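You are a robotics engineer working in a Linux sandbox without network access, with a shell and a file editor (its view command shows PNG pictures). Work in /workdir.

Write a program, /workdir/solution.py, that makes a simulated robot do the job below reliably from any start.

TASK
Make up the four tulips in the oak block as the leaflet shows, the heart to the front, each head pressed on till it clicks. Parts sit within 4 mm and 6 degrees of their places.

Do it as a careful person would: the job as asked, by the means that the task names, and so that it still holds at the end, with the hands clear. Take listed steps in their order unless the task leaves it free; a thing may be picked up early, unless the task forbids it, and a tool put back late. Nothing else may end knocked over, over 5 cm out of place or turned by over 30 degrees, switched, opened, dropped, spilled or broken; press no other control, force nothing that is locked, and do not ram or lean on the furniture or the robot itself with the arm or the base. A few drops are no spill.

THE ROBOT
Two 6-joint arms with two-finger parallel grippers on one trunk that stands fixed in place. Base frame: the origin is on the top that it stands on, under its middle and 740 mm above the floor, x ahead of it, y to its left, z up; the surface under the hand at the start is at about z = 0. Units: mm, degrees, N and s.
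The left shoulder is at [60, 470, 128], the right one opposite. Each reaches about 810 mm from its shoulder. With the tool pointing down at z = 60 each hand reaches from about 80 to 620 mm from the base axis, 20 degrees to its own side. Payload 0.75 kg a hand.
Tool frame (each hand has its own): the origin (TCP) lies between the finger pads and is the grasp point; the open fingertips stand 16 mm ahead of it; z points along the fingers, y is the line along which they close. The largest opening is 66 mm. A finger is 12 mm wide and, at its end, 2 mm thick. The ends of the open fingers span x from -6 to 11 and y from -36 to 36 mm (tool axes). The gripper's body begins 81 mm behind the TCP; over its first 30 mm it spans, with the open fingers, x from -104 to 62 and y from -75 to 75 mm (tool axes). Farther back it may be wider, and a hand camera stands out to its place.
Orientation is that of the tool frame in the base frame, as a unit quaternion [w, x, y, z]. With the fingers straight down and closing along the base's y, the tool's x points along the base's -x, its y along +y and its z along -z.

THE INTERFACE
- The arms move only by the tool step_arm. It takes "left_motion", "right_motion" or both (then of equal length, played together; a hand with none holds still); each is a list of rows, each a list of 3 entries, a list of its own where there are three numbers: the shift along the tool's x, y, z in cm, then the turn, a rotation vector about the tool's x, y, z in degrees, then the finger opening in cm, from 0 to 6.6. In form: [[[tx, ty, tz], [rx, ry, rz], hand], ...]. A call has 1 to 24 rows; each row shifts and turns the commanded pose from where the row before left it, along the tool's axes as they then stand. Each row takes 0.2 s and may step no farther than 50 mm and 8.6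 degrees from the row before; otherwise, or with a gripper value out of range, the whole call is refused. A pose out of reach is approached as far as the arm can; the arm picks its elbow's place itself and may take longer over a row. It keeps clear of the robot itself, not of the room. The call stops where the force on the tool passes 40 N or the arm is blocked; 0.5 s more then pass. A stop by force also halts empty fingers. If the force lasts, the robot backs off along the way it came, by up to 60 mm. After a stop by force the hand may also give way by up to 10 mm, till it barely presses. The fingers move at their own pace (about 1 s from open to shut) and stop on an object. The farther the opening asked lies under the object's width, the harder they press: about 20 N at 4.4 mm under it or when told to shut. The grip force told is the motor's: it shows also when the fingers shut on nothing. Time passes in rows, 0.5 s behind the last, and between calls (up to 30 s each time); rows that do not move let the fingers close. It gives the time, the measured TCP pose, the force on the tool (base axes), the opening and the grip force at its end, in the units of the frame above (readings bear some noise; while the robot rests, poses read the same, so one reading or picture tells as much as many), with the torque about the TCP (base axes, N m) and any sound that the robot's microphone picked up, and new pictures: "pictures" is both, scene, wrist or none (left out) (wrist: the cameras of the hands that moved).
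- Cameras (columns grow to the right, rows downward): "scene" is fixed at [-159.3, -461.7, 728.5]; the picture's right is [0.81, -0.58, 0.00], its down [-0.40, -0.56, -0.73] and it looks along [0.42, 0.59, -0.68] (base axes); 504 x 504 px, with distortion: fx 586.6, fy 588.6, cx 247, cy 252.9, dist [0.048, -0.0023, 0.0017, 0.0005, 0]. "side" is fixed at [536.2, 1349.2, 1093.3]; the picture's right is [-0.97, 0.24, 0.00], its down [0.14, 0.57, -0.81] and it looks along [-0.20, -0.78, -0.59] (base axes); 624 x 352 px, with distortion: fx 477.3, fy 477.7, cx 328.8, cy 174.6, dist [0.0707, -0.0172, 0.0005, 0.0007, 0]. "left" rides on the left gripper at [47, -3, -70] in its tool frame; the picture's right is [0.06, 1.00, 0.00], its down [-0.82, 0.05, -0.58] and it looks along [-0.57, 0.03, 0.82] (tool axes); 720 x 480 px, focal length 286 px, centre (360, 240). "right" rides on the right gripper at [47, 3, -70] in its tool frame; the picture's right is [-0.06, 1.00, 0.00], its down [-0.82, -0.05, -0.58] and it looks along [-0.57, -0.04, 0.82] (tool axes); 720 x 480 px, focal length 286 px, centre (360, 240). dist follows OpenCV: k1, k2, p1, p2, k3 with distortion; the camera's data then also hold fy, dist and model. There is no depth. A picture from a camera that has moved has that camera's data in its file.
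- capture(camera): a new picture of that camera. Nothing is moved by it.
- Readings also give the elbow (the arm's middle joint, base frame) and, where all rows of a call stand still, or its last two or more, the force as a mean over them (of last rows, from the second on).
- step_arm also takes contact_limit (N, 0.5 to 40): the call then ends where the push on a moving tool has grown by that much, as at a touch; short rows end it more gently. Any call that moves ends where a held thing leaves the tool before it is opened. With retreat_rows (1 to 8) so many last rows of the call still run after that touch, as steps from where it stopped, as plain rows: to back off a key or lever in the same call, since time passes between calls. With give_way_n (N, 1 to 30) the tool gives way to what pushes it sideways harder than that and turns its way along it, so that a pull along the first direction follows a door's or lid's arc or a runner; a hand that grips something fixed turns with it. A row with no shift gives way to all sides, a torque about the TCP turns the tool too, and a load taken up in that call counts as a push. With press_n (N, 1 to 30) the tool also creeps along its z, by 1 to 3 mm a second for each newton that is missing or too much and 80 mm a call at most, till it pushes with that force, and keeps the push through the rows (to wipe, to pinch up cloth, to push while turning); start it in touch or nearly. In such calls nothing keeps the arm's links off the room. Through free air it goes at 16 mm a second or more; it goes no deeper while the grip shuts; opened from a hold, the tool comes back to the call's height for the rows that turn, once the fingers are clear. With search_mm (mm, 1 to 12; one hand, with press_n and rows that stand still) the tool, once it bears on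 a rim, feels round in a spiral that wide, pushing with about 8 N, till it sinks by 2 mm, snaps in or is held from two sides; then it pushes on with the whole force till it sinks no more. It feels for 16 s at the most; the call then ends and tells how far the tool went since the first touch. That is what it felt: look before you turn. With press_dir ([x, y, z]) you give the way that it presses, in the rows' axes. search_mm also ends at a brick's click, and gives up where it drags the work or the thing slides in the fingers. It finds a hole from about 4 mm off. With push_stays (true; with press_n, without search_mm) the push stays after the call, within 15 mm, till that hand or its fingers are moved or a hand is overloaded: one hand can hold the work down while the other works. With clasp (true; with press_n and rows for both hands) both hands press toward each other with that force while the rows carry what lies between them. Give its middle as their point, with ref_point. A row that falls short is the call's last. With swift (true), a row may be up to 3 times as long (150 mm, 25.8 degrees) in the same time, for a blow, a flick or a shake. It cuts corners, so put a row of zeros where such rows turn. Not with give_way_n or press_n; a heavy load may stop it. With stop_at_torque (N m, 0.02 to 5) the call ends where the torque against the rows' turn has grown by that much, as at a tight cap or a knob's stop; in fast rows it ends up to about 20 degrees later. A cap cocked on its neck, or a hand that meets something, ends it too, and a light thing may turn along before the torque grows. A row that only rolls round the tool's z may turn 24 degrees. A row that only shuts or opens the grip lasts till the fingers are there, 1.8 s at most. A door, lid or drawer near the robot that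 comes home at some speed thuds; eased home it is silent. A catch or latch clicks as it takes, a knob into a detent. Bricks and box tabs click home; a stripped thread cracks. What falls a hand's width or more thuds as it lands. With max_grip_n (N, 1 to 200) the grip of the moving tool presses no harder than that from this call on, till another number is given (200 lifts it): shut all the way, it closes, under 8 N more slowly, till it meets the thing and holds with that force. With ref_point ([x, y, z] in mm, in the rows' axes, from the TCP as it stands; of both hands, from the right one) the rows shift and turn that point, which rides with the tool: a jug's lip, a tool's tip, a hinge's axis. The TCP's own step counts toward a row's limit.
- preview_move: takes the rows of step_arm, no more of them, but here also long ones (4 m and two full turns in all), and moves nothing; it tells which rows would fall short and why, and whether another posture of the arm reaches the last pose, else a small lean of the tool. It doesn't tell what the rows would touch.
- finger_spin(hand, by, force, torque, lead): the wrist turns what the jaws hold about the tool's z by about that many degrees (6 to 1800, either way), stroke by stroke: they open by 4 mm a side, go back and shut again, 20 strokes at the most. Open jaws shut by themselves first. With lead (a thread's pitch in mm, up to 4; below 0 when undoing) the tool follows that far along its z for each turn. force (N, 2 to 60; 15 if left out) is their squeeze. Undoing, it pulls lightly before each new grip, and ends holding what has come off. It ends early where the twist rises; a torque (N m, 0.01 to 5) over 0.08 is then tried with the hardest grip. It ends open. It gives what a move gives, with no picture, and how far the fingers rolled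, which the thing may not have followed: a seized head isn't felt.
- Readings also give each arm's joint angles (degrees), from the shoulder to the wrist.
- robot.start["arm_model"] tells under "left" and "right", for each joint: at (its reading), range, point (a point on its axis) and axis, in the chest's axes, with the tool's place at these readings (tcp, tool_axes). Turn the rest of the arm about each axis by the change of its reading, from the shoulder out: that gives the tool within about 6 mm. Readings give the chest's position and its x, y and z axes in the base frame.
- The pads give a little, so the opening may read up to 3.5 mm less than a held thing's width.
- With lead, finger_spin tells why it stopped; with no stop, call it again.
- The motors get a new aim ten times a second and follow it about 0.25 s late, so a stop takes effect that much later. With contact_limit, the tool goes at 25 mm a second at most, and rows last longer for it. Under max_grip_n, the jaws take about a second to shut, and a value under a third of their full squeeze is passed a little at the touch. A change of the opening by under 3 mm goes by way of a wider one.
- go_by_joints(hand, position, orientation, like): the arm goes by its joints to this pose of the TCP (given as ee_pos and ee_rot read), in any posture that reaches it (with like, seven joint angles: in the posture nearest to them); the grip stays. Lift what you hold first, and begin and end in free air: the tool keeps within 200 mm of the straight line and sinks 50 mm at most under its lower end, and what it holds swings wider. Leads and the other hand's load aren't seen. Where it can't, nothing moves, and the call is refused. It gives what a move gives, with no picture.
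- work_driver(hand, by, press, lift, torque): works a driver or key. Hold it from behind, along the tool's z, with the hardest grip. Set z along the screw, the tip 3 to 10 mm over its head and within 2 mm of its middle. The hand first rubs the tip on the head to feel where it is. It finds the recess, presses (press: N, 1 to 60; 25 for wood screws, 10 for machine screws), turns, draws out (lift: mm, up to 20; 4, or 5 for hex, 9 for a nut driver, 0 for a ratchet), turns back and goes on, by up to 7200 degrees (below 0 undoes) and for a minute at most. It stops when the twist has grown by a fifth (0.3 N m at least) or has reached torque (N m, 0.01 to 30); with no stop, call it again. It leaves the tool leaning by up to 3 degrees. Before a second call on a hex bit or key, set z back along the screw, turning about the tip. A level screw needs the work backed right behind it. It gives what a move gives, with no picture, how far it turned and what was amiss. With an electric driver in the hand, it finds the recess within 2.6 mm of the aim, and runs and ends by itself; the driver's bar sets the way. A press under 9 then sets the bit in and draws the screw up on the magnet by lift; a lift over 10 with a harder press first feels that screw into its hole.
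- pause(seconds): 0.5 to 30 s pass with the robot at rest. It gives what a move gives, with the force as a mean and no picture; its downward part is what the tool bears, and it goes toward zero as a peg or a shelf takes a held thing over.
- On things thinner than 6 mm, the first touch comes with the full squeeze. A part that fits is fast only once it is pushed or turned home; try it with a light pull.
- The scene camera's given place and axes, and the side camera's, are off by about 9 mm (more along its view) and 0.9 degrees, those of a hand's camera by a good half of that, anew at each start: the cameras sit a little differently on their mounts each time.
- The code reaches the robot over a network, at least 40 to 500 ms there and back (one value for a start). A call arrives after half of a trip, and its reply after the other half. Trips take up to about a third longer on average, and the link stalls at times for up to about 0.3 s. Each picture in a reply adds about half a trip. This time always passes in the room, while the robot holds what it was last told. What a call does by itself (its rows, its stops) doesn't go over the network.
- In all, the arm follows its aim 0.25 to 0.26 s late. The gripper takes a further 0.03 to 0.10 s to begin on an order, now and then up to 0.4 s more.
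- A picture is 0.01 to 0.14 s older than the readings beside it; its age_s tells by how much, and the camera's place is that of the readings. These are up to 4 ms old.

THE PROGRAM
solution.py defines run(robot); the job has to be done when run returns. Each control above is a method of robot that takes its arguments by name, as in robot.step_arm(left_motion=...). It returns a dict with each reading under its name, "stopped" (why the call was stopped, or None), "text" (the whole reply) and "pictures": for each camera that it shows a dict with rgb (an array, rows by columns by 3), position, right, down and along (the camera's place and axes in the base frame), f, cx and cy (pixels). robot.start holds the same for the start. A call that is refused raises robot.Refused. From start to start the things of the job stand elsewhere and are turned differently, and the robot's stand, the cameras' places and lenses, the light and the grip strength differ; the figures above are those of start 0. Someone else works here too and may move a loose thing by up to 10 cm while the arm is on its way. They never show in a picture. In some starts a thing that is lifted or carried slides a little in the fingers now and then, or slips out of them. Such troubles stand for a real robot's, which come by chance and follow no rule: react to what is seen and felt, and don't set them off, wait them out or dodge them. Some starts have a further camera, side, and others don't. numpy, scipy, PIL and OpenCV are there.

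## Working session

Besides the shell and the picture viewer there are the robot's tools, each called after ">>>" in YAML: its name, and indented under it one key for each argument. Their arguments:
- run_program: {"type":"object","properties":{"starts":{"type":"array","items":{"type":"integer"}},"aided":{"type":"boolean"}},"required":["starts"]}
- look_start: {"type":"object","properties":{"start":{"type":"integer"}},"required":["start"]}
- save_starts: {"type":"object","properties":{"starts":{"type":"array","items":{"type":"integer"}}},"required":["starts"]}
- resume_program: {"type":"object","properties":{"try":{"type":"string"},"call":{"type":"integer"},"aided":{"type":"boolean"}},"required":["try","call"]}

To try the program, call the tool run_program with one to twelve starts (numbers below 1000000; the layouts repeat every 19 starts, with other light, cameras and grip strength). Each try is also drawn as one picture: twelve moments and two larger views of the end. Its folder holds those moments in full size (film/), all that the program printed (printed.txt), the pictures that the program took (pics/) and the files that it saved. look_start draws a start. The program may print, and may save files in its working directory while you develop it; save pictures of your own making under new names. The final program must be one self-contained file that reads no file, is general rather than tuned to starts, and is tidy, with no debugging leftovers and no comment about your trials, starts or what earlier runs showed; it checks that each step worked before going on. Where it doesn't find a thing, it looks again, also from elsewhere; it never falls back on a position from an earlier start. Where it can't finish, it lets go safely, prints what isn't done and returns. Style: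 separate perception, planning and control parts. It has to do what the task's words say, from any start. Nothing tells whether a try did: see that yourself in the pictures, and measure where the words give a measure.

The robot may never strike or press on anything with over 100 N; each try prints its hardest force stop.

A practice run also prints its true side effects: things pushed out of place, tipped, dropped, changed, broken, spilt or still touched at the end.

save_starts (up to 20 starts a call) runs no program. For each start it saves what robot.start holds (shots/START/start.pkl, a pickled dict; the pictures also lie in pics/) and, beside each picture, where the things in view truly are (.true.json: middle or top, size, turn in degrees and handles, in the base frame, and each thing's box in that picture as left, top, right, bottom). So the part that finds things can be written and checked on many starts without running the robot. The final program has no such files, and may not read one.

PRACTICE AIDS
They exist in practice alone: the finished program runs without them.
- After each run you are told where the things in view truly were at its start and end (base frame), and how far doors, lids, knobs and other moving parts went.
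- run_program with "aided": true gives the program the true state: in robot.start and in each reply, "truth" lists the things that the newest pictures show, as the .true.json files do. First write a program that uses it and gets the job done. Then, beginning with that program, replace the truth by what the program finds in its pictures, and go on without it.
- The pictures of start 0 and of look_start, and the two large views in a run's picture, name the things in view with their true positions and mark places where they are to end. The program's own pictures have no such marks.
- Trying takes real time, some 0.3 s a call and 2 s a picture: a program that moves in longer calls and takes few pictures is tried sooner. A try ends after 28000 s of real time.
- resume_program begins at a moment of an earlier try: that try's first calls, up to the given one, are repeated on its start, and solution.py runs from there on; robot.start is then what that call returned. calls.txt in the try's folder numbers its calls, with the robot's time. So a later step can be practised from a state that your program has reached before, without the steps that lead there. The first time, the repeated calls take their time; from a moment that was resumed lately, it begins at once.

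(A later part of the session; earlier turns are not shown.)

```bash
cd /workdir; sed -n 1,300p w/s6_job.py
```

```text
# =============================================================================================
# The job: handling
# =============================================================================================

class Hands:
    """Picks parts up and puts them on their seats. One hand works while the other's camera watches."""

    def __init__(self, rig, table):
        self.rig, self.table = rig, table
        self.random = np.random.default_rng(0)
        # After setbacks, chance has a say in the choice of grasps and ways, so that others get tried.
        self.setbacks = 0

    @property
    def planner(self):
        return Planner(self.rig.models, self.rig.scene, self.table.block, lambda: self.random.uniform(0.0, 1.5 * self.setbacks))

    def grasp(self, arm, part, grasp):
        rig = self.rig
        rig.prepare(arm, part.width + 14.0)
        rig.travel(arm, backed(part.pose @ hand_on(grasp), 50))
        fit = find_again(rig.look(arm), part)
        moved = length(place(fit.pose, Z * grasp.height) - place(part.pose, Z * grasp.height))
        note("again", fit.support, moved, fit.pose)
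        if fit.support > 0.4 and moved < 6:
            self.table.put(part, fit.pose)
        elif not part.fitted:
            self.table.put(part, None)
            raise Trouble(f"the {part.name} is no longer where it was")
        tool = part.pose @ hand_on(grasp)
        rig.slide(arm, backed(tool, 30), backed(tool, 8))
        rig.settle(arm, tool, 1.0, weights=(1.0, 1.0, 1.0))
        if grasp.depth == FINGER_TIPS:
            # The fingers go on until their tips touch what the part lies on.
            rig.slide(arm, backed(tool, -4.0), pace=2.0, learn=0.0)
        arm.part, arm.held, arm.source = part, inverse(hand_on(grasp)), None
        width = rig.grip(arm, 0.0, 20.0)
        note("gripped", width, arm.tool[:3, 3] - tool[:3, 3])
        if not 0.6 * part.width < width < part.width + 4:
            self.let_go(arm)
            self.table.put(part, part.pose if part.fitted else None)
            raise Trouble(f"the fingers missed the {part.name}")
        self.table.put(part, None)

    def lift(self, model, part, grasp):
        arm = self.rig.arm_of(model)
        self.grasp(arm, part, grasp)
        start, axis = arm.tool, (arm.tool @ arm.held)[:3, 2]
        self.rig.slide(arm, shifted(start, 22 * (axis if axis[2] > 0.9 else Z)), pace=4.0, learn=0.3)
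        self.rig.slide(arm, shifted(arm.tool, Z * 23))
        return arm, start

    def take(self, parts, seat):
        """Sees to it that a hand holds one of these parts; returns that arm."""
        for arm in self.rig.arms:
            if arm.part in parts:
                return arm
        for part in parts:
            if part.pose is None:
                self.table.search(part)
        try:
            plan = self.planner.pick(parts, seat)
        except NoRoom:
            self.shift_one(parts)
            raise
        arm, start = self.lift(*plan)
        arm.source = start if isinstance(arm.part, Stem) else None
        return arm

    def shift_one(self, parts):
        """Moves one of these parts to a clear place; if none can be grasped at all, they are to be looked at anew."""
        try:
            plan = self.planner.pick(parts, grasps=loose_grasps_for(parts[0]))
        except NoRoom:
            for part in parts:
                self.table.put(part, None)
            raise
        self.put_down(self.lift(*plan)[0])

    def let_go(self, arm, pose=None):
        """Opens the fingers and draws the hand back; the part is then at this pose, or where the hand had it."""
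        part, pose = arm.part, arm.tool @ arm.held if pose is None else pose
        self.rig.grip(arm, part.width + 10.0)
        arm.part = None
        self.table.put(part, pose)
        self.rig.draw_back(arm, part)

    def put_down(self, arm):
        """Returns the held part to its source, or lays it on the table if it has none."""
        part = arm.part
        tool = self.planner.laying(arm.model, part, arm.held) if arm.source is None else shifted(arm.source, Z * 2)
        note("put down", part.name, tool @ arm.held)
        self.rig.park(self.rig.other(arm))
        self.rig.travel(arm, shifted(tool, Z * 45))
        self.rig.slide(arm, tool, pace=4.0, learn=0.0)
        self.let_go(arm)
        self.table.put(part, None)

    def bring(self, arm, seat):
        """Takes the held part over a seat; returns the way, and the poses from which the other hand can watch."""
        rig = self.rig
        try:
            way, watches = self.planner.fitting(arm.model, arm.part, arm.held, seat)
        except NoRoom:
            self.put_down(arm)
            raise
        note("way", way.cost, bearing(way.tool[:3, 2]), way.depth, arm.model.reach(way.tool))
        rig.park(rig.other(arm))
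        rig.grip(rig.other(arm), WIDE_OPEN)
        rig.travel(arm, shifted(way.tool, Z * 2 * HOVER))
        return way, watches

    def see_held(self, arm, views, play):
        """Measures anew how the part sits in the hand; returns whether it was seen."""
        pads = arm.tool @ frame(origin=(PAD_MIDDLE, 0.0, 7.0))
        fit = find_held(views, arm.part, arm.tool @ arm.held, pads, play)
        change = inverse(pads) @ fit.pose @ inverse(arm.tool @ arm.held) @ pads
        note("held", fit.support, change[:3, 3], turn_vector(change))
        if fit.support > 0.35:
            arm.held = inverse(arm.tool) @ fit.pose
            if abs(turn_vector(change)[1]) > 9:
                arm.source = None
                raise Trouble(f"the {arm.part.name} has turned in the fingers")
        return fit.support > 0.35

    def over(self, arm, seat, gap):
        """The tool pose that has the held part in line with a seat, its foot so far above it."""
        part = arm.tool @ arm.held
        return frame(turn_onto(part[:3, 2], seat[:3, 2]) @ part[:3, :3], place(seat, Z * gap)) @ inverse(arm.held)

    def line_up(self, arm, find_seat, gaps):
        """Corrects the hand by both cameras until the part is right over its seat; returns the seat or None."""
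        rig, unseen = self.rig, 0
        for attempt in range(9):
            views = rig.look(arm, rig.other(arm))
            if not arm.holds:
                raise Trouble(f"the {arm.part.name} has slipped")
            seat = find_seat(views)
            if seat is None or not self.see_held(arm, views, 1.0 if attempt == unseen else 0.4):
                note("unseen", seat)
                unseen += 1
                if unseen > 1 + attempt // 3:
                    break
                continue
            off = inverse(seat) @ arm.tool @ arm.held
            aside, lean = length(off[:2, 3]), angle_between(off[:3, 2], Z)
            note("off", off[:3, 3], lean, seat)
            if aside < 0.5 + 0.07 * attempt and lean < 2.5 + 0.2 * attempt and off[2, 3] < gaps[1] + 2:
                return seat
            rough = aside > 2.5 or lean > 5
            rig.settle(arm, self.over(arm, seat, gaps[0 if rough else 1]), 0.8 if rough else 0.45, arm.foot, tries=4)
        return None

    def depth(self, arm, seat):
        return -place(inverse(seat) @ arm.tool, arm.foot)[2]

    def lower(self, arm, seat, depths, rubbing=True):
        """Lowers the held part in small steps and rubs it in where it lags; returns how deep it has got."""
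        start = self.over(arm, seat, 0.0)
        for depth in depths:
            self.rig.nudge(arm, shifted(start, -seat[:3, 2] * depth), arm.foot, (1.0, 1.0, 0.7), 0.0)
            note("lower", depth, place(inverse(seat) @ arm.tool, arm.foot), arm.force)
            if rubbing and self.depth(arm, seat) < depth - 2.5:
                self.rig.rub(arm, arm.foot, 1.5)
                note("rubbed", depth, place(inverse(seat) @ arm.tool, arm.foot), arm.force)
            if self.depth(arm, seat) < depth - 4.5:
                break
        return self.depth(arm, seat)

    def hover(self, arm, seat):
        """Raises the held part off its seat."""
        raised = self.over(arm, seat, 10.0)
        self.rig.slide(arm, raised, pace=4.0, learn=0.0)
        self.rig.settle(arm, raised, 2.0, arm.foot, (1.0, 1.0, 1.0), tries=3)

    def click_on(self, arm, top, find_top):
        """Sets the held head on a stem's pin and presses it home; returns whether it is on the pin."""
        rig, head, snaps = self.rig, arm.part, self.rig.snaps
        self.lower(arm, top, (0.0, 1.5, 3.0), rubbing=False)
        if rig.snaps == snaps:
            views = rig.look(arm, rig.other(arm))
            seen = find_top(views)
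            note("in touch", seen is not None and (inverse(seen) @ arm.tool @ arm.held)[:3, 3])
            if seen is not None and self.see_held(arm, views, 0.4) and length(place(inverse(seen) @ arm.tool, arm.foot)[:2]) > 1.2:
                return False
            rig.press(arm, 20.0, 11.0 - self.depth(arm, top))
        if rig.snaps == snaps:
            # A head that has caught on the pin takes the stem up with it.
            self.hover(arm, top)
            if find_top(rig.look(arm, rig.other(arm))) is not None:
                return False
            note("caught")
            self.lower(arm, top, (-4.0, 0.0, 3.0), rubbing=False)
            rig.press(arm, 25.0, 11.0 - self.depth(arm, top))
        note("seated", self.depth(arm, top), rig.snaps - snaps)
        rig.relax(arm)
        head.secured = rig.snaps > snaps
        return True

    def mate(self, arm, seat, find_seat, enter):
        """Gets the held part started on its seat by enter(measured seat); returns that frame and the way."""
        rig = self.rig
        way, watches = self.bring(arm, seat)
        try:
            for watch in rig.visit(rig.other(arm), watches):
                note("watch", bearing(watch[:3, 2]), angle_between(watch[:3, 2], -Z), rig.other(arm).model.reach(watch))
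                rig.slide(arm, shifted(way.tool, Z * HOVER), pace=5.0)
                for _ in range(3):
                    found = self.line_up(arm, find_seat, (10.0, 3.5))
                    if found is None:
                        break
                    if enter(found):
                        return found, way
                    self.hover(arm, found)
            raise Trouble(f"the {arm.part.name} would not go on")
        except Trouble:
            if not arm.holds:
                # A part that slips over its seat may well have fallen onto it.
                return seat.pose, None
            rig.slide(arm, shifted(arm.tool, Z * (2 * HOVER + self.depth(arm, seat.pose))), pace=5.0, learn=0.0)
            raise

    def regrasp(self, part, lift=0.0):
        """Takes hold of a fitted part, so much higher up than usual; returns the arm."""
        grasps = [grasp._replace(height=grasp.height + lift) for grasp in grasps_for(part) if grasp.depth < FINGER_TIPS]
        model, _, grasp = self.planner.pick([part], grasps=grasps)
        self.grasp(self.rig.arm_of(model), part, grasp)
        return self.rig.arm_of(model)

    def push_home(self, part, excess):
        """Takes hold of a stem or a leaf that sits too high, and pushes it down."""
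        home = shifted(part.pose, -Z * excess)
        arm = self.regrasp(part, BLOCK_TOP + 12 - part.pose[2, 3] if isinstance(part, Stem) else 0.0)
        try:
            self.rig.slide(arm, shifted(arm.tool, -Z * min(excess, 20.0)), pace=4.0, learn=0.0)
            self.rig.press(arm, 2.5, 8.0)
            self.rig.relax(arm)
        finally:
            self.let_go(arm, home)

    def leave_upright(self, arm, stem, leaf):
        """Tilts the stem by its held head until that is over the hole, and lets go."""
        try:
            if arm.holds:
                # The leaf's weight tends to tip the stem its way.
                bias = -heading(leaf_direction(leaf.pose))
                lean = place(arm.tool, arm.foot) - stem.pose[:3, 3]
                about = frame(origin=stem.pose[:3, 3])
                note("upright", lean)
                self.rig.settle(arm, about @ frame(turn_onto(lean, Z * lean[2] + bias)) @ inverse(about) @ arm.tool, 0.7, arm.foot)
        finally:
            self.let_go(arm, shifted(stem.pose, Z * stem.shoulder))

    def swing(self, leaf, angle):
        """Turns a leaf on its stem by swinging the hand that holds its collar; returns whether the last grip squared it."""
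        rig, foot, direction = self.rig, leaf.pose[:3, 3] * (1, 1, 0) + Z * BLOCK_TOP, leaf_direction(leaf.pose)
        _, model, pitch, strokes = min(self.planner.swings(leaf, foot, direction, angle),
                                       key=lambda swing: swing[0] + length(rig.arm_of(swing[1]).tool[:3, 3] - foot) / 1500)
        arm, at = rig.arm_of(model), strokes[0][0]
        note("swing", angle, arm.side, pitch, strokes)

        def arc(first, last):
            return [collar_hand(foot, azimuth, pitch) for azimuth in np.linspace(first, last, int(abs(last - first) / 4) + 2)[1:]]

        start = collar_hand(foot, at, pitch)
        rig.prepare(arm, leaf.width + 11.0)
        rig.travel(arm, backed(start, rig.space(arm, ignore=[leaf.name]).retreat(start)))
        rig.slide(arm, backed(start, 20), backed(start, 8))
        try:
            for first, last in strokes:
                if first != at:
                    rig.slide(arm, *arc(at, first), learn=0.3)
                rig.settle(arm, collar_hand(foot, first, pitch), 1.0, weights=(1.0, 1.0, 1.0))
                width = rig.grip(arm, 0.0, 10.0)
                note("collar", width)
                rig.slide(arm, *arc(first, last), learn=0.0)
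                note("swung", arm.tool[:3, 3] - collar_hand(foot, last, pitch)[:3, 3], bearing(arm.tool[:3, 2]) - last, arm.width, arm.force)
                rig.grip(arm, leaf.width + 11.0)
                at = last
        finally:
            rig.grip(arm, leaf.width + 11.0)
            rig.draw_back(arm, leaf)
        self.table.put(leaf, flat_frame(*foot[:2], direction + angle, BLOCK_TOP))
        return width > 0.6 * leaf.width and off_flats(at - direction - angle) < 1.0

    def move_block(self, hold, steps):
        """Squeezes the block between both hands and takes it through these poses, with these pitches of the hands."""
        rig, block = self.rig, self.table.block
        steps = [(block, steps[0][1])] + (steps[1:] or steps)

        def carry(steps, force, gap=0.0):
            rig.carry({arm: [end_hand(pose, hold, arm.side, pitches[k], gap) for pose, pitches in steps] for k, arm in enumerate(rig.arms)},
                      {arm: [pose[:3, 0] * hold.left_end * force * (2 * k - 1) for pose, _ in steps] for k, arm in enumerate(rig.arms)})

        def span():
            left, right = (place(arm.tool, (PAD_MIDDLE, 0.0, -2.0)) for arm in rig.arms)
            return flat_frame(*(left + right)[:2] / 2, bearing(left - right))
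```

```bash
cd /workdir; sed -n 300,585p w/s6_job.py
```

```text
        rig.park(rig.right)
        besides = {arm: end_hand(block, hold, arm.side, pitch, 7.0) for arm, pitch in zip(rig.arms, steps[0][1])}
        for arm, beside in besides.items():
            rig.grip(arm, 0.0, 10.0)
            rig.travel(arm, backed(beside, 32))
        if not holes_agree(rig.look(*rig.arms), place(block, HOLES)):
            raise Trouble("the block has been moved")
        for arm, beside in besides.items():
            rig.slide(arm, beside, pace=8.0)
            rig.settle(arm, beside, 1.5, weights=(1.0, 1.0, 1.0), tries=2)
        try:
            for force in (0.0, 6.0, 11.0):
                carry(steps[:1], force)
            grip = inverse(span()) @ block
            note("squeezed", grip, rig.left.force, rig.right.force, rig.left.tool[:3, 3], rig.right.tool[:3, 3])
            carry([(between(a, b, share), np.multiply(p, 1 - share) + np.multiply(q, share))
                   for (a, p), (b, q) in zip(steps, steps[1:]) for share in (1 / 3, 2 / 3, 1.0)], 11.0)
            goal, pitches = steps[-1]
            lead = np.zeros(3)
            for _ in range(4):
                behind = inverse(span() @ grip) @ goal
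                lag = np.r_[behind[:2, 3], bearing(behind[:3, 0])]
                note("lag", lag, span() @ grip, rig.left.force, rig.right.force)
                if length(lag * (0.3, 0.3, 1.0)) < 1.0:
                    break
                lead = np.clip(lead + 0.7 * lag, -8.0, 8.0)
                carry([(goal @ flat_frame(*lead), pitches)] * 2, 11.0)
            self.table.put_block(span() @ grip)
            carry([(self.table.block, pitches)] * 2, 0.0, 6.0)
        finally:
            for arm in rig.arms:
                rig.slide(arm, backed(arm.tool, 32), pace=9.0, learn=0.3)


# =============================================================================================
# The job: the leaflet's steps
# =============================================================================================

class Job:
    def __init__(self, robot):
        self.rig = Rig(robot, Scene())
        self.table = Table(self.rig)
        self.hands = Hands(self.rig, self.table)
        self.leaves = [None] * len(HOLES)
        self.verdicts = []

    def persist(self, step, *arguments):
        """Tries a step until it has worked."""
        for setbacks in range(8):
            self.hands.setbacks = setbacks
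            try:
                if setbacks:
                    self.regroup(setbacks % 3 == 0)
                return step(*arguments)
            except Trouble as trouble:
                reason = trouble
                note("SETBACK", step.__name__, arguments, str(trouble))
        raise reason

    def regroup(self, afresh):
        """After a setback: forgets a part that has slipped, and puts one that is held back if asked to start afresh."""
        for arm in self.rig.arms:
            if arm.holds and afresh:
                self.hands.put_down(arm)
            elif arm.part is not None and not arm.holds:
                arm.part.last_seen = place(arm.tool @ arm.held, arm.part.probes[:, :3].mean(0))
                arm.part = None

    def unfit(self, part):
        part.fitted = part.secured = False
        self.table.put(part, None)
        raise Trouble(f"the {part.name} is not in its place")

    def missing_at(self, block, within):
        """How many parts could not be fitted with the block at this pose; near places share a verdict."""
        table = self.table
        if all(length(spot - block[:2, 3]) > within for spot, _ in self.verdicts):
            self.verdicts.append((block[:2, 3], rehearse(self.rig.models, table.scene, block, table.stems, table.leaves, table.heads)))
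        return min(self.verdicts, key=lambda verdict: length(verdict[0] - block[:2, 3]))[1]

    def turn_block(self):
        """Brings the block, heart to the front, to a place where all the parts can be fitted."""
        rig, table, bearable = self.rig, self.table, 0
        for stroke in range(8):
            rig.prepare(rig.right)
            table.seek_block(rig.right)
            askew = abs(wrap(bearing(table.block[:3, 0]) - HEART_TO_FRONT))
            note("block", table.block, askew)
            tell("oak block")
            if askew < 2.0 + 0.2 * stroke and (stroke > 5 or self.missing_at(table.block, 2.0) <= bearable):
                return
            spaces = [rig.space(arm, 0.0, ignore=["block"], other=NO_BALLS) for arm in rig.arms]
            planner, ways = BlockPlanner(spaces, rig.scene.obstacles(["block", "table"]), table.block), []
            while len(ways) < 8 and all(missing > bearable for missing, _ in ways):
                planner.shunned = [spot for spot, missing in self.verdicts if missing > bearable]
                way = planner.search()
                ways.append((self.missing_at(planner.pose(way[-1][0]), 8.0), way))
            bearable, way = min(ways, key=lambda pair: pair[0])
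            note("stroke", bearable, len(way), planner.pose(way[-1][0]))
            self.hands.move_block(*planner.first_stroke(way))
        raise Trouble("the block could not be turned")

    def insert_stem(self, number):
        hands, table = self.hands, self.table
        stem = table.stems[number]
        if hands.setbacks and not any(other.fitted for other in table.stems) and not any(arm.holds for arm in self.rig.arms):
            # The block may have been moved since it was turned.
            self.turn_block()
        seat = seat_for(stem, table.block, number)
        if not stem.fitted:
            arm = hands.take([stem], seat)
            hole, way = hands.mate(arm, seat, lambda views: find_hole(views, seat.pose),
                                   lambda hole: hands.lower(arm, hole, (-1, 2, 5, 8, 11)) > 7)
            if way:
                self.rig.slide(arm, hands.over(arm, hole, -way.depth), pace=3.0, learn=0.0)
            stem.fitted = True
            hands.let_go(arm, frame(origin=(*hole[:2, 3], BLOCK_TOP - HOLE_DEPTH)))
        self.check_stem(stem)

    def check_stem(self, stem):
        top = place(stem.pose, Z * stem.shoulder)
        excesses = (stem_excess(view, stem) for view in self.table.close_looks(top, (55, 65), 2, [stem]))
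        excess = next((excess for excess in excesses if excess is not None), None)
        note("stem excess", excess)
        if excess is None:
            self.unfit(stem)
        if excess > 3.5:
            self.table.put(stem, shifted(stem.pose, Z * excess))
            self.hands.push_home(stem, excess)
            raise Trouble(f"the {stem.name} stood too high")

    def top_of(self, number):
        stem = self.table.stems[number]
        return stem.pose @ frame(origin=Z * stem.size)

    def thread_leaf(self, number):
        hands, table, stem = self.hands, self.table, self.table.stems[number]
        seat = seat_for(table.leaves[0], table.block, number)._replace(pose=self.top_of(number))
        if self.leaves[number] is None:
            arm = hands.take([leaf for leaf in table.leaves if not leaf.fitted], seat)
            leaf = arm.part
            top, way = hands.mate(arm, seat, lambda views: find_stem_top(views, stem),
                                  lambda top: hands.lower(arm, top, (0, 3, 6, 9, 13)) > 8)
            foot = shifted(stem.pose, Z * HOLE_DEPTH)
            self.leaves[number], leaf.fitted = leaf, True
            try:
                if way:
                    line = frame(turn_onto(Z, top[:3, 3] - foot[:3, 3]), top[:3, 3])
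                    self.rig.slide(arm, hands.over(arm, line, -way.depth), pace=6.0, learn=0.0)
                    note("down", place(inverse(line) @ arm.tool, arm.foot), arm.force)
            finally:
                hands.let_go(arm, foot @ flat_frame(0, 0, bearing((arm.tool @ arm.held)[:3, 0])))
        self.point_leaf(number)

    def see_tulip(self, number):
        """Measures a threaded leaf, and the lean of the head if that is on; returns by how much the leaf has yet to be turned."""
        table, leaf, stem, head = self.table, self.leaves[number], self.table.stems[number], self.table.heads[number]
        hole, views = shifted(stem.pose, Z * HOLE_DEPTH), []
        for view in table.close_looks(hole[:3, 3] + Z * 42, (25, 40, 55, 65), 3, [leaf, stem]):
            views.append(view)
            if len(views) >= 3:
                block = refit_block(views, table.block)
                leaning = find_lean(views, stem) if head.fitted else None
                fit = find_threaded_leaf(views, hole, stem.size - HOLE_DEPTH)
                if fit:
                    table.put_block(block.pose if block.support > 0.15 else table.block)
                    table.put(leaf, fit.pose)
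                    if leaning is not None:
                        table.put(head, leaning @ frame(origin=Z * stem.shoulder))
                        note("lean", leaning[:2, 2] * (stem.shoulder + HEAD_MIDDLE))
                        tell(head.colour + " tulip head", "oak block")
                    error = wrap(bearing(table.block[:3, 0]) + LEAF_DIRECTIONS[number] - leaf_direction(fit.pose))
                    note("leaf", number, error, fit.support, leaf_direction(fit.pose), block.support, bearing(block.pose[:3, 0]), fit.pose)
                    tell_leaf(hole)
                    return error
        if leaf.secured:
            raise Trouble(f"leaf {number + 1} is not to be seen")
        self.leaves[number] = None
        self.unfit(leaf)

    def point_leaf(self, number):
        leaf, trim, squared = self.leaves[number], 0.0, False
        for attempt in range(8):
            error = self.see_tulip(number)
            if leaf.pose[2, 3] > BLOCK_TOP + 3.5:
                self.hands.push_home(leaf, leaf.pose[2, 3] - BLOCK_TOP)
            elif abs(error) < 3.0 + 0.25 * attempt and (leaf.secured or attempt > 1):
                leaf.secured = True
                return
            else:
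                # Where the pictures and the fingers' squaring disagree a little, the leaf is set between the two.
                trim = trim + error / 2 if squared and abs(error) < 6.0 else 0.0
                leaf.secured = squared = self.hands.swing(leaf, error + trim)
        raise Trouble(f"leaf {number + 1} could not be pointed the right way")

    def press_head(self, number):
        hands, stem, head = self.hands, self.table.stems[number], self.table.heads[number]
        seat = seat_for(head, self.table.block, number)._replace(pose=self.top_of(number))

        def find_top(views):
            top = find_stem_top(views, stem)
            return None if top is None else shifted(top, -Z * max(0.0, top[2, 3] - seat.pose[2, 3] - 2.0))

        if not head.fitted:
            arm = hands.take([head], seat)
            hands.mate(arm, seat, find_top, lambda top: hands.click_on(arm, top, find_top))
            head.fitted = True
            hands.leave_upright(arm, stem, self.leaves[number])
        if not head.secured:
            self.see_head(number)
            self.reset_head(number)
        if not head.secured and self.see_head(number) > 2.0:
            raise Trouble(f"the {head.name} has not clicked")
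        head.secured = True

    def see_head(self, number):
        """Measures a head on its stem; returns how much too high it sits."""
        table, head, stem, views = self.table, self.table.heads[number], self.table.stems[number], []
        for view in table.close_looks(self.top_of(number)[:3, 3], (60, 70), 2, [head, stem]):
            views.append(view)
            shoulder = find_shoulder(views, stem) if len(views) >= 2 else None
            fit = None if shoulder is None else fit_part(views, head, shoulder, [1, 1, 0.01, 1.5, 1.5, 3], (9, 5, 3, 2))
            if fit and fit.support > 0.35:
                table.put(head, fit.pose)
                note("head", number, fit.support, fit.pose[2, 3] - shoulder[2, 3])
                return fit.pose[2, 3] - shoulder[2, 3]
        self.unfit(head)

    def reset_head(self, number):
        """Takes hold of a head on its stem, presses it if it has not clicked, and stands the tulip upright."""
        rig, head = self.rig, self.table.heads[number]
        arm, snaps = self.hands.regrasp(head), rig.snaps
        try:
            if not head.secured:
                rig.press(arm, 25.0, 10.0)
                rig.relax(arm)
                head.secured = rig.snaps > snaps
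        finally:
            self.hands.leave_upright(arm, self.table.stems[number], self.leaves[number])

    def check_tulip(self, number):
        """Looks at a finished tulip, and sets its leaf and its lean right."""
        stem, head = self.table.stems[number], self.table.heads[number]
        for attempt in range(4):
            self.point_leaf(number)
            if length((place(head.pose, Z * HEAD_MIDDLE) - stem.pose[:3, 3])[:2]) < 2.8 + 0.6 * attempt:
                return
            self.reset_head(number)

    def steps(self):
        """The leaflet's steps in their order, then a last look at what the later ones may have upset."""
        yield "looking over the table", self.table.survey
        yield "turning the block", self.turn_block
        for number in STEM_ORDER:
            yield f"stem {number + 1}", self.insert_stem, number
        for number in LEAF_ORDER:
            yield f"leaf {number + 1}", self.thread_leaf, number
        for number in HEAD_ORDER:
            yield f"the {HEAD_COLOURS[number]} head", self.press_head, number
        for number in range(len(HOLES)):
            yield f"the last check of tulip {number + 1}", self.check_tulip, number

    def clear_hands(self):
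        for arm in self.rig.arms:
            for move in [self.hands.put_down] * arm.holds + [self.rig.park]:
                try:
                    move(arm)
                except Trouble as trouble:
                    print(f"The {arm.side} hand could not be cleared: {trouble}")


def run(robot):
    job = Job(robot)
    steps = list(job.steps())
    for k, (name, step, *arguments) in enumerate(steps):
        try:
            job.persist(step, *arguments)
            job.done = k + 1
            checkpoint(job, name)
        except Trouble as trouble:
            print(f"Stopped because {trouble}. Not done: {', '.join(name for name, *_ in steps[k:])}.")
            break
    else:
        print("The four tulips are made up.")
    job.clear_hands()
```

```bash
cd /workdir; cat w/s5_job.py w/dev.py
```

```text
# =============================================================================================
# The job: looking
# =============================================================================================

class Table:
    """What is known of the things on the table, and the looking that it comes from."""

    def __init__(self, rig):
        self.rig, self.scene = rig, rig.scene
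        self.block, self.calibrated = None, False
        self.stems = [Stem(size) for size in STEM_LENGTHS]
        self.leaves = [Leaf(number) for number in range(1, len(HOLES) + 1)]
        self.heads = [Head(colour) for colour in HEAD_COLOURS]
        # Until they have been seen, the parts and the leaflet may be anywhere within these.
        self.scene.put_box("unseen", frame(origin=(300, 0, 0)), (500, 600, 85))
        self.scene.put_box("leaflet", frame(turn(Y * 25), (440, 110, 0)) @ frame(origin=(100, 0, 100)), (100, 320, 200))

    def put(self, part, pose):
        part.pose = pose
        self.scene.drop(part.name)
        if pose is not None:
            part.last_seen = place(pose, part.probes[:, :3].mean(0))
            self.scene.put_part(part, pose)

    def put_block(self, pose):
        self.block = levelled(pose)
        self.scene.put_block(self.block)

    def views_of(self, arm, spot, distance, count, azimuth=None):
        self.rig.prepare(arm)
        poses = survey_views(self.rig.space(arm), np.array(spot, float), distance, count, azimuth)
        return [self.rig.look(arm) for _ in self.rig.visit(arm, poses)]

    def seek_block(self, arm):
        """Looks over the table from several places until the block is seen."""
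        spots = [(320, 20), (250, 20), (390, 20), (320, 140), (320, -100)]
        if self.block is not None:
            spots.insert(0, self.block[:2, 3])
        for x, y in spots:
            for _ in self.rig.visit(arm, overhead_views(self.rig.space(arm), np.array([x, y, BLOCK_TOP]), 3)):
                fit = find_block(self.rig.look(arm))
                if fit:
                    self.put_block(refit_block([fit.marks[0].view], fit.pose).pose if self.calibrated else fit.pose)
                    return fit
        raise Trouble("the block is not to be seen")

    def calibrate(self):
        """Looks at the block from many postures, to learn how each arm and camera is off."""
        rig = self.rig
        for _ in range(3):
            finger_fits, block_fits = [], []
            for arm in (rig.right, rig.left):
                rig.park(rig.other(arm))
                fits = [self.seek_block(arm)]
                for _ in rig.visit(arm, varied_views(rig.space(arm), place(self.block, Z * BLOCK_TOP), 8)):
                    fits.append(find_block(rig.look(arm)))
                fits = [fit for fit in fits if fit]
                finger_fits += find_fingers([fit.marks[0].view for fit in fits])
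                block_fits += fits
            block, misfits = calibrate(rig.models, finger_fits, block_fits, self.block)
            self.put_block(block)
            note("calibrate", misfits, [arm.model.errors.copy() for arm in rig.arms], self.block)
            if len(block_fits) >= 10 and np.percentile(misfits, 85) < 5:
                self.calibrated = True
                return [fit.marks[0].view for fit in block_fits]
        raise Trouble("the cameras could not be calibrated")

    def note_stems(self, views):
        for stem, fit in find_stems(views, self.stems).items():
            if not stem.fitted:
                self.put(stem, on_the_table(stem, fit.pose))

    def survey_stems(self):
        """Finds the stems and their rest, with the left hand's camera."""
        arm, seen = self.rig.left, []
        for spot in ((270, 260, 20), (220, 190, 20), (340, 320, 20), (200, 330, 20), (350, 170, 20)):
            views = self.views_of(arm, spot, 380, 3, -80)
            fits = find_stems(views, self.stems)
            seen += views
            if fits:
                middle = np.median([place(fit.pose, Z * stem.size / 2) for stem, fit in fits.items()], 0)
                plainest = max(fits.values(), key=lambda fit: fit.support)
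                self.note_stems(self.views_of(arm, middle, 290, 3, bearing(plainest.pose[:3, 2]) - 90))
            if all(stem.pose is not None for stem in self.stems):
                break
        raised = [stem.pose @ frame(origin=Z * stem.shoulder / 2) for stem in self.stems if stem.pose is not None and stem.pose[2, 3] > 12]
        if raised:
            middle = np.mean(raised, 0)
            rest = flat_frame(*middle[:2, 3], bearing(middle[:3, 2]), middle[2, 3] - REST_STEMS)
            half = REST_HALF[1] + 20.0 * (len(self.stems) - len(raised))
            self.scene.put_box("rest", rest, (REST_HALF[0], half, REST_PLATE))
            for side in (1, -1):
                self.scene.put_box(f"rail {side}", rest @ frame(origin=X * REST_RAILS * side), (4.0, half, REST_TOP), rim=True)
        return seen

    def survey_board(self):
        """Finds the heads, the leaves and their peg board, with the right hand's camera."""
        arm, seen = self.rig.right, []
        for spot in ((310, -180, 30), (240, -110, 30), (400, -250, 30), (230, -270, 30), (400, -100, 30)):
            views = self.views_of(arm, spot, 380, 3, 70)
            seen += views
            fits = [find_head(views, head, around(spot, 260)) for head in self.heads if head.colour != "white"]
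            if sum(fit is not None for fit in fits) < 2:
                continue
            middle = np.median([fit.pose[:3, 3] for fit in fits if fit], 0)
            views = self.views_of(arm, middle + Z * 25, 260, 3, 80)
            for head in self.heads:
                fit = find_head(views + seen[-3:], head, around(middle, 130))
                self.put(head, fit and fit.pose)
            views = self.views_of(arm, middle + (110, 10, 15), 260, 4, 80)
            for leaf, fit in zip(self.leaves, find_leaves(views, around(middle + (130, 10, 0), 170), len(self.leaves))):
                self.put(leaf, fit.pose)
            if all(part.pose is not None for part in self.leaves + self.heads):
                break
        feet = np.array([part.pose[:3, 3] for part in self.leaves + self.heads if part.pose is not None and part.pose[2, 2] > 0.9])
        board = find_board(views, feet)
        if board is None:
            raise Trouble("the peg board is not to be seen")
        self.scene.put_box("board", board, (*BOARD_HALF, BOARD_TOP), rim=True)
        self.scene.balls["pegs"] = balls(place(board, np.vstack([PEGS + Z * z for z in (2, 6, 10, PEG_TOP - BOARD_TOP - 2)])), 2.8)
        self.scene.put_box("beyond the board", frame(origin=(300, board[1, 3] - 460, 0)), (500, 300, 45))
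        note("board", board)
        return seen

    def survey(self):
        views = self.calibrate()[::2] + self.survey_stems() + self.survey_board()
        for view in views:
            view.update()
        leaflet = find_leaflet(views)
        if leaflet is not None:
            back = frame(turn(Y * LEAFLET_LEAN)) @ frame(origin=(70, 0, LEAFLET_HEIGHT / 2))
            self.scene.put_box("leaflet", leaflet @ back, (73, LEAFLET_HALF + 5, LEAFLET_HEIGHT / 2 + 5), rim=True)
            self.scene.put_box("leaflet's foot", leaflet @ frame(origin=X * (LEAFLET_DEPTH + 60) / 2), (LEAFLET_DEPTH / 2 - 25, LEAFLET_HALF + 5, 100))
        self.scene.drop("unseen")
        note("survey", leaflet)
        note("parts", [(part.name, part.pose) for part in self.stems + self.leaves + self.heads])

    def rescan(self, part, spot, distance, radius):
        """Takes new pictures of a place and notes the loose parts of this one's kind that they show."""
        arm = self.rig.left if spot[1] > 20 else self.rig.right
        views, region = self.views_of(arm, (*spot[:2], 20.0), distance, 3), around(spot, radius)
        if len(views) < 2:
            return
        if isinstance(part, Stem):
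            self.note_stems(views)
        elif isinstance(part, Head):
            fit = find_head(views, part, region)
            self.put(part, fit and fit.pose)
        else:
            self.put(part, None)
            for fit in find_leaves(views, region, len(self.leaves)):
                known = [leaf for leaf in self.leaves if leaf.pose is not None and length(leaf.pose[:3, 3] - fit.pose[:3, 3]) < 12]
                leaf = next(iter(known or [leaf for leaf in [part] + self.leaves if leaf.pose is None and not leaf.fitted]), None)
                if leaf is not None and not leaf.fitted:
                    self.put(leaf, fit.pose)

    def search(self, part):
        """Looks for a part where it was last, then all over the table."""
        spots = sorted(box_corners((200, 400), (-330, -110, 110, 330), [0]), key=lambda spot: length(spot - part.last_seen))
        for spot in [part.last_seen] + spots:
            self.rescan(part, spot, 330, 200)
            if part.pose is not None:
                self.rescan(part, part.last_seen, 260, 90)
            if part.pose is not None:
                note("found", part.name, part.pose)
                return
        raise Trouble(f"the {part.name} is not to be found")

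    def close_looks(self, target, pitches, count, ignore):
        """Yields pictures of a thing on the block from one side after another, up to count from each hand."""
        rig, seen = self.rig, self.scene.obstacles([part.name for part in ignore])
        poses = {arm: close_views(rig.space(arm, WIDE_OPEN, other=NO_BALLS), target, pitches, seen, self.block[:3, 0], count)
                 for arm in rig.arms}
        for arm in sorted(rig.arms, key=lambda arm: (-len(poses[arm]), length(arm.tool[:3, 3] - target))):
            rig.prepare(arm)
            for _ in rig.visit(arm, poses[arm]):
                yield rig.look(arm)


import os, pickle, time, traceback
np.set_printoptions(precision=2, suppress=True, linewidth=170)
LOG = []
class Spy:
    def __init__(s, robot):
        s.robot, s.start, s.Refused, s.n = robot, robot.start, robot.Refused, 0
        s.keep(robot.start, 'start', {})
    def keep(s, r, name, kw):
        d = dict(r); d['pictures'] = {k: {a: b for a, b in p.items() if a != 'rgb'} for k, p in r.get('pictures', {}).items()}
        d.update(n=s.n, call=name, kw={k: v for k, v in kw.items() if not k.endswith('motion')}, wall=time.time(), cpu=time.process_time())
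        for p in r.get('pictures', {}).values(): p['n'] = s.n
        LOG.append(d); Spy.last = r
        for t in r.get('truth') or []: TRUTH.setdefault(t['name'], []).append((s.n, t))
    def __getattr__(s, name):
        def call(**kw):
            if os.path.exists('/workdir/STOP') or os.path.exists('STOP') or time.time() - LOG[0]['wall'] > 20000: raise RuntimeError('stopped by hand')
            r = getattr(s.robot, name)(**kw); s.n += 1; s.keep(r, name, kw); return r
        return call
TRUTH = {}
NOTES = []
def _short(v):
    if isinstance(v, np.ndarray) and v.shape == (4, 4): return 'T%s z%s x%s' % (v[:3, 3].round(1), v[:3, 2].round(2), v[:3, 0].round(2))
    if isinstance(v, float): return '%.2f' % v
    if isinstance(v, (list, tuple)): return '[' + ', '.join(map(_short, v)) + ']'
    return str(v)
def note(*a):
    n = LOG[-1]['n'] if LOG else -1
    NOTES.append((n,) + tuple(tuple(x) if hasattr(x, '_fields') else x for x in a))
    with open('notes.txt', 'a') as f: f.write('%d t%.0f %s\n' % (n, next((r['time_s'] for r in LOG[::-1] if 'time_s' in r), 0), ' '.join(map(_short, a))))
def savelog():
    pickle.dump(dict(log=LOG, notes=NOTES), open('log.pkl', 'wb'))
def start_number(): return int(os.getcwd().split('start')[-1].split('_')[0])
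class _P(pickle.Pickler):
    def persistent_id(s, o):
        if isinstance(o, Spy): return '@robot'
        if isinstance(o, type) and globals().get(o.__name__) is o and o.__module__ == __name__: return o.__name__
def checkpoint(job, name):
    n = LOG[-1]['n']; note('CHECKPOINT', name)
    with open('ck_%d.pkl' % n, 'wb') as f: _P(f).dump(job)
    savelog()
def restore(robot, run, n):
    class U(pickle.Unpickler):
        def persistent_load(s, k): return robot if k == '@robot' else globals()[k]
    robot.n = n; LOG[-1]['n'] = n
    job = U(open('/workdir/runs/%s/ck_%d.pkl' % (run, n), 'rb')).load()
    note('calibrate', [], [a.model.errors.copy() for a in job.rig.arms], job.table.block)
    NOTES.append((n, 'models', [a.model.__dict__ for a in job.rig.arms]))
    return job
def tell(*names):
    for name in names:
        L = TRUTH.get(name)
        for n, t in (L or []):
            if n == L[-1][0]: note('truth', n, name, t.get('centre'), 'yaw', t.get('yaw'), 'tilt', t.get('tilt'), t.get('foot_top_z'))
def tell_leaf(hole):
    for t in Spy.last.get('truth') or []:
        if t['name'] == 'tulip leaf' and length(np.array(t['centre'][:2]) - hole[:2, 3]) < 22: note('truth leaf', t['centre'], 'dir', wrap(t['yaw'] + 90), 'tilt', t['tilt'])
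def go_on(job):
    steps = list(job.steps())
    for k, (name, step, *arguments) in list(enumerate(steps))[job.done:]:
        try: job.persist(step, *arguments); job.done = k + 1; checkpoint(job, name)
        except Trouble as trouble: print('Stopped', name, trouble); break
    job.clear_hands()
STEM_NAMES = ['short stem', 'longest stem', 'long stem', 'shortest stem']
_main = globals().get('experiment') or run
def run(robot):
    try: _main(Spy(robot))
    except Exception:
        note('CRASH', traceback.format_exc()); print(traceback.format_exc()[-600:])
    finally:
        import resource; note('end cpu', time.process_time(), 'MB', resource.getrusage(0).ru_maxrss // 1024, 'wall', time.time() - LOG[0]['wall']); savelog()
```

```bash
cd /workdir; cat w/s4_control.py
```

```text
# =============================================================================================
# Control: soft, sticky joints under a controller that takes steps of the tool
# =============================================================================================

class Arm:
    """One arm: where it is, what it was last told, and what it carries."""

    # How far the command must lead a joint to move it against friction, and its N m per degree.
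    FRICTION = np.array([0.12, 0.85, 0.35, 0.04, 0.1, 0.0])
    STIFFNESS = np.array([2.5, 4.8, 5.3, 1.1, 1.25, 0.5])
    # How far a joint gives way to gravity, in degrees for a N m.
    DROOP = np.array([0.0, -0.28, 0.0, 0.7, 0.4, 0.0])
    # The controller passes over very small steps unless a little roll comes with them.
    WIGGLE = np.array([0.0, 0.0, 0.0, 0.0, 0.0, 0.8])

    def __init__(self, side, start):
        self.side = side
        self.model = ArmModel(side, start)
        self.read = self.model.start_joints
        self.aim = self.read.copy()
        self.opening = self.width = WIDE_OPEN
        self.squeeze = 200.0
        self.sag, self.trend = np.array([0.0, -1.3, 0.0, 0.0, 0.0, 0.0]), np.zeros(6)
        self.part, self.held, self.source = None, None, None
        self.force = np.zeros(3)

    @property
    def joints(self):
        return self.model.true_joints(self.read)

    @property
    def tool(self):
        return self.model.tool(self.joints)

    @property
    def load(self):
        return NO_BALLS if self.part is None else place_balls(self.held, self.part.bulk)

    @property
    def holds(self):
        """Whether the fingers still span the part that they took."""
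        return self.part is not None and self.width > 0.5 * self.part.width

    @property
    def foot(self):
        """The held part's foot in the tool frame."""
        return self.held[:3, 3]

    @property
    def body(self):
        return arm_balls(self.model, self.joints, self.width, self.load)

    def strain(self, joints, force, point=(0.0, 0.0, 0.0)):
        """What to add to the command for the hand to push with this force at a point of the tool."""
        return np.degrees(force @ self.model.rates(joints, point)) / 1000.0 / self.STIFFNESS

    def rest(self, read):
        """The command under which the joints stay at these read angles without strain."""
        return read - self.sag - self.DROOP * self.model.loads(read)

    def aims_along(self, path):
        """Commands that take the joints along a path of read angles, leading each against its friction."""
        aims = []
        for before, after in zip([self.read] + path, path):
            ways = np.sign(after - before) * (np.abs(after - before) > 0.02)
            self.trend = np.where(ways, ways, self.trend)
            aims.append(self.rest(after) + ways * self.FRICTION)
        return aims

    def step_toward(self, goal, point, weights):
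        """The best small step toward these true joint angles, for the place of a point of the tool.

        The big joints move jerkily, so they stay stuck where the wrist can make up for them.
        """
        error = goal - self.joints
        rates = np.vstack([self.model.rates(self.joints, point) * np.array(weights)[:, None],
                           0.3 * self.model.chain(self.joints)[2].T])
        options = []
        for big in itertools.product((False, True), repeat=3):
            free = np.array(big + (True,) * 3)
            step = np.zeros(6)
            step[free] = np.linalg.lstsq(rates[:, free], rates @ error, rcond=None)[0]
            jerks = free * np.sqrt(self.FRICTION) * np.where(step * self.trend > 0, 0.07, 0.2) * length(rates.T)
            options.append((length(np.r_[rates @ (error - step), jerks]), step))
        return min(options, key=lambda option: option[0])[1]

    def rows_to(self, aim):
        """Rows that take the command to these read angles, none longer than a row may be."""
        before, after = self.model.chain(self.aim)[0], self.model.chain(aim)[0]
        step = inverse(before) @ after
        rotation = turn_vector(step)
        if length(step[:3, 3]) > 48 or length(rotation) > 8.4 or np.abs(aim - self.aim).max() > 16:
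            return self.rows_to((self.aim + aim) / 2) + self.rows_to(aim)
        self.aim = aim
        return [[(step[:3, 3] / 10).tolist(), rotation.tolist(), self.opening / 10]]


class Rig:
    """Both arms and their cameras."""

    def __init__(self, robot, scene):
        self.robot, self.scene = robot, scene
        self.left, self.right = Arm("left", robot.start), Arm("right", robot.start)
        self.arms = self.left, self.right
        self.models = self.left.model, self.right.model
        self.snaps = 0

    def other(self, arm):
        return self.right if arm is self.left else self.left

    def arm_of(self, model):
        return self.left if model is self.left.model else self.right

    def take_in(self, reply):
        for arm in self.arms:
            arm.read = arm.model.joints_in(reply)
            arm.width = reply[arm.side + "_gripper_width"]
            arm.force = np.array(reply[arm.side + "_force"])
        self.snaps += any(line.startswith("heard") and ("snap" in line or "click" in line) for line in reply["text"].splitlines())
        return reply

    def send(self, aims, **options):
        """Plays lists of commands, by arm, together."""
        rows = {arm: [] for arm in aims}
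        for k in range(max(map(len, aims.values()))):
            for arm, some in aims.items():
                rows[arm] += arm.rows_to(some[min(k, len(some) - 1)])
            for arm in aims:
                rows[arm] += arm.rows_to(arm.aim) * (max(map(len, rows.values())) - len(rows[arm]))
        for k in range(0, max(map(len, rows.values())), 24):
            motions = {arm.side + "_motion": some[k:k + 24] for arm, some in rows.items()}
            reply = self.take_in(self.robot.step_arm(**motions, **options))
            if reply["stopped"] or "now the measured one" in reply["text"]:
                for arm in aims:
                    arm.aim = arm.read.copy()
                self.take_in(self.robot.pause(seconds=1.5))
                raise Trouble(reply["stopped"] or "an arm fell short")

    def follow(self, arm, path, learn=0.0):
        """Takes an arm along true joint angles; learn is the share of its miss that is put down to sag."""
        path = [arm.model.read_joints(joints) for joints in path]
        last = path[-1] - ([arm.read] + path)[-2]
        aims, rest = arm.aims_along(path), arm.rest(path[-1])
        self.send({arm: aims + [aim + arm.WIGGLE * way for aim in (aims[-1], rest) for way in (1, -1)] + [rest]})
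        NOTES.append((LOG[-1]["n"], "follow", arm.side, path[-1], arm.read, last, arm.sag.copy(), learn, len(path)))
        telling = (np.abs(last) > 0.02) | (np.arange(6) > 2)
        arm.sag += learn * telling * np.clip(arm.read - path[-1], -1.0, 1.0)

    def carry(self, poses, forces):
        """Takes both tools through lists of poses together, each pushing with its list of forces."""
        aims = {}
        for arm in self.arms:
            path = [arm.model.read_joints(self.joints_for(arm, pose)) for pose in poses[arm]]
            some = [aim + arm.strain(joints, force) for aim, joints, force in zip(arm.aims_along(path), path, forces[arm])]
            aims[arm] = some + [some[-1] + arm.WIGGLE, some[-1]]
        self.send(aims)

    def space(self, arm, opening=None, load=None, ignore=(), other=None):
        """The arm's room. other stands for the other arm's body where that is to be elsewhere."""
        obstacles = self.scene.obstacles(ignore, self.other(arm).body if other is None else other)
        return Space(arm.model, obstacles, arm.width if opening is None else opening,
                     arm.load if load is None else load)

    def joints_for(self, arm, pose):
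        joints = arm.model.reach(pose, arm.model.SPARE)
        if joints is None:
            raise Trouble(f"the {arm.side} arm can't reach a pose")
        return joints

    def travel(self, arm, pose):
        """Goes to a pose by any free path."""
        self.follow(arm, self.space(arm).route(arm.joints, self.joints_for(arm, pose)), 0.5)

    def visit(self, arm, poses):
        """Goes to each of these poses to which there is a path, and yields there."""
        for pose in poses:
            try:
                self.travel(arm, pose)
            except NoRoom:
                continue
            yield pose

    def park(self, arm):
        """Takes a hand out of the other's way."""
        side = 1.0 if arm is self.left else -1.0
        pose = frame(hand_axes(-30 * side, 0), (260.0, 370.0 * side, 270.0))
        if length(arm.tool[:3, 3] - pose[:3, 3]) > 40:
            self.travel(arm, pose)

    def line(self, arm, poses, pace):
        """The joint path that takes the tool through the poses in straight steps of this length."""
        path = []
        for a, b in zip([arm.tool] + list(poses), poses):
            span = max(length(b[:3, 3] - a[:3, 3]), 2.5 * length(turn_vector(inverse(a) @ b)))
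            shares = np.linspace(0, 1, int(span / pace) + 2)[1:]
            path += [self.joints_for(arm, between(a, b, share)) for share in shares]
        return path

    def slide(self, arm, *poses, pace=12.0, learn=0.7):
        self.follow(arm, self.line(arm, poses, pace), learn)

    def draw_back(self, arm, ignore):
        """Draws an open hand straight back from a part, as far as there is room."""
        distance = self.space(arm, ignore=[ignore.name]).retreat(arm.tool)
        self.slide(arm, backed(arm.tool, 12.0), backed(arm.tool, distance), pace=9.0)

    def nudge(self, arm, pose, point, weights=(1.0, 1.0, 0.4), learn=0.5):
        """One small move that brings a point of the tool toward where this pose has it."""
        self.follow(arm, [arm.joints + arm.step_toward(self.joints_for(arm, pose), point, weights)], learn)

    def settle(self, arm, pose, within, point=(0.0, 0.0, 0.0), weights=(1.0, 1.0, 0.4), tries=5):
        """Nudges the joints until a point of the tool is where this pose has it."""
        for _ in range(tries):
            note("settle", place(arm.tool, point) - place(pose, point))
            if length((place(pose, point) - place(arm.tool, point)) * weights) < within:
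                return
            self.nudge(arm, pose, point, weights)

    def rub(self, arm, point, radius):
        """Circles a point of the tool by the wrist alone, and keeps up whatever push there is."""
        rates = arm.tool[:3, :3].T @ arm.model.rates(arm.joints, point)[:, 3:5]
        steps = [np.linalg.lstsq(rates, heading(60 * k) * (1.5, 1.0, 0.0) * radius, rcond=None)[0] for k in range(12)]
        self.send({arm: [arm.aim + np.r_[0.0, 0.0, 0.0, step, 0.0] for step in steps] + [arm.aim] * 2})

    def press(self, arm, most, deepest):
        """Presses the held part straight down, harder and harder, until it snaps or has sunk so far."""
        snaps, rest, start = self.snaps, arm.aim, place(arm.tool, arm.foot)
        for force in np.arange(2.5, most + 0.1, 2.5):
            gone = place(arm.tool, arm.foot) - start
            if self.snaps > snaps or -gone[2] > deepest:
                break
            rest = rest + arm.step_toward(self.joints_for(arm, shifted(arm.tool, gone * (-0.7, -0.7, 0.0))), arm.foot, (1.0, 1.0, 0.7))
            aim = rest + arm.strain(arm.joints, -Z * force, arm.foot)
            self.send({arm: [aim + arm.WIGGLE, aim]})
            note("press", force, place(arm.tool, arm.foot) - start, arm.force, self.snaps - snaps)

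    def relax(self, arm):
        self.send({arm: [(arm.aim + arm.rest(arm.read)) / 2] + [arm.rest(arm.read)] * 2})

    def grip(self, arm, opening, force=200.0):
        """Moves the fingers alone and returns the opening that they come to."""
        if (opening, force) != (arm.opening, arm.squeeze):
            arm.opening, arm.squeeze = float(opening), force
            self.send({arm: [arm.aim] * 2}, max_grip_n=force)
        return arm.width

    def prepare(self, arm, opening=WIDE_OPEN):
        """Gets an empty hand ready for work: the other one out of its way, its fingers set where they have room to move."""
        self.park(self.other(arm))
        spaces = [self.space(arm, width) for width in np.linspace(arm.width, opening, 4)]
        if opening != arm.opening and min(space.clearance(arm.joints) for space in spaces) < 8.0:
            poses = (shifted(backed(arm.tool, back), Z * up) for up in (30, 60, 100, 150) for back in (0, 40))
            if next(self.visit(arm, (pose for pose in poses if min(space.room([pose]) for space in spaces) > 15.0)), None) is None:
                self.park(arm)
        self.grip(arm, opening)

    def look(self, *arms):
        """New pictures from the cameras of these arms, at rest."""
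        still = {arm.side + "_motion": arm.rows_to(arm.aim) for arm in arms}
        reply = self.take_in(self.robot.step_arm(pictures="wrist", **still))
        hands = {arm: [place(arm.tool, solid) for solid in hand_solids(arm.width)] for arm in self.arms}
        views = [View(arm.model, reply, hands[self.other(arm)]) for arm in arms]
        return views if len(arms) > 1 else views[0]
```

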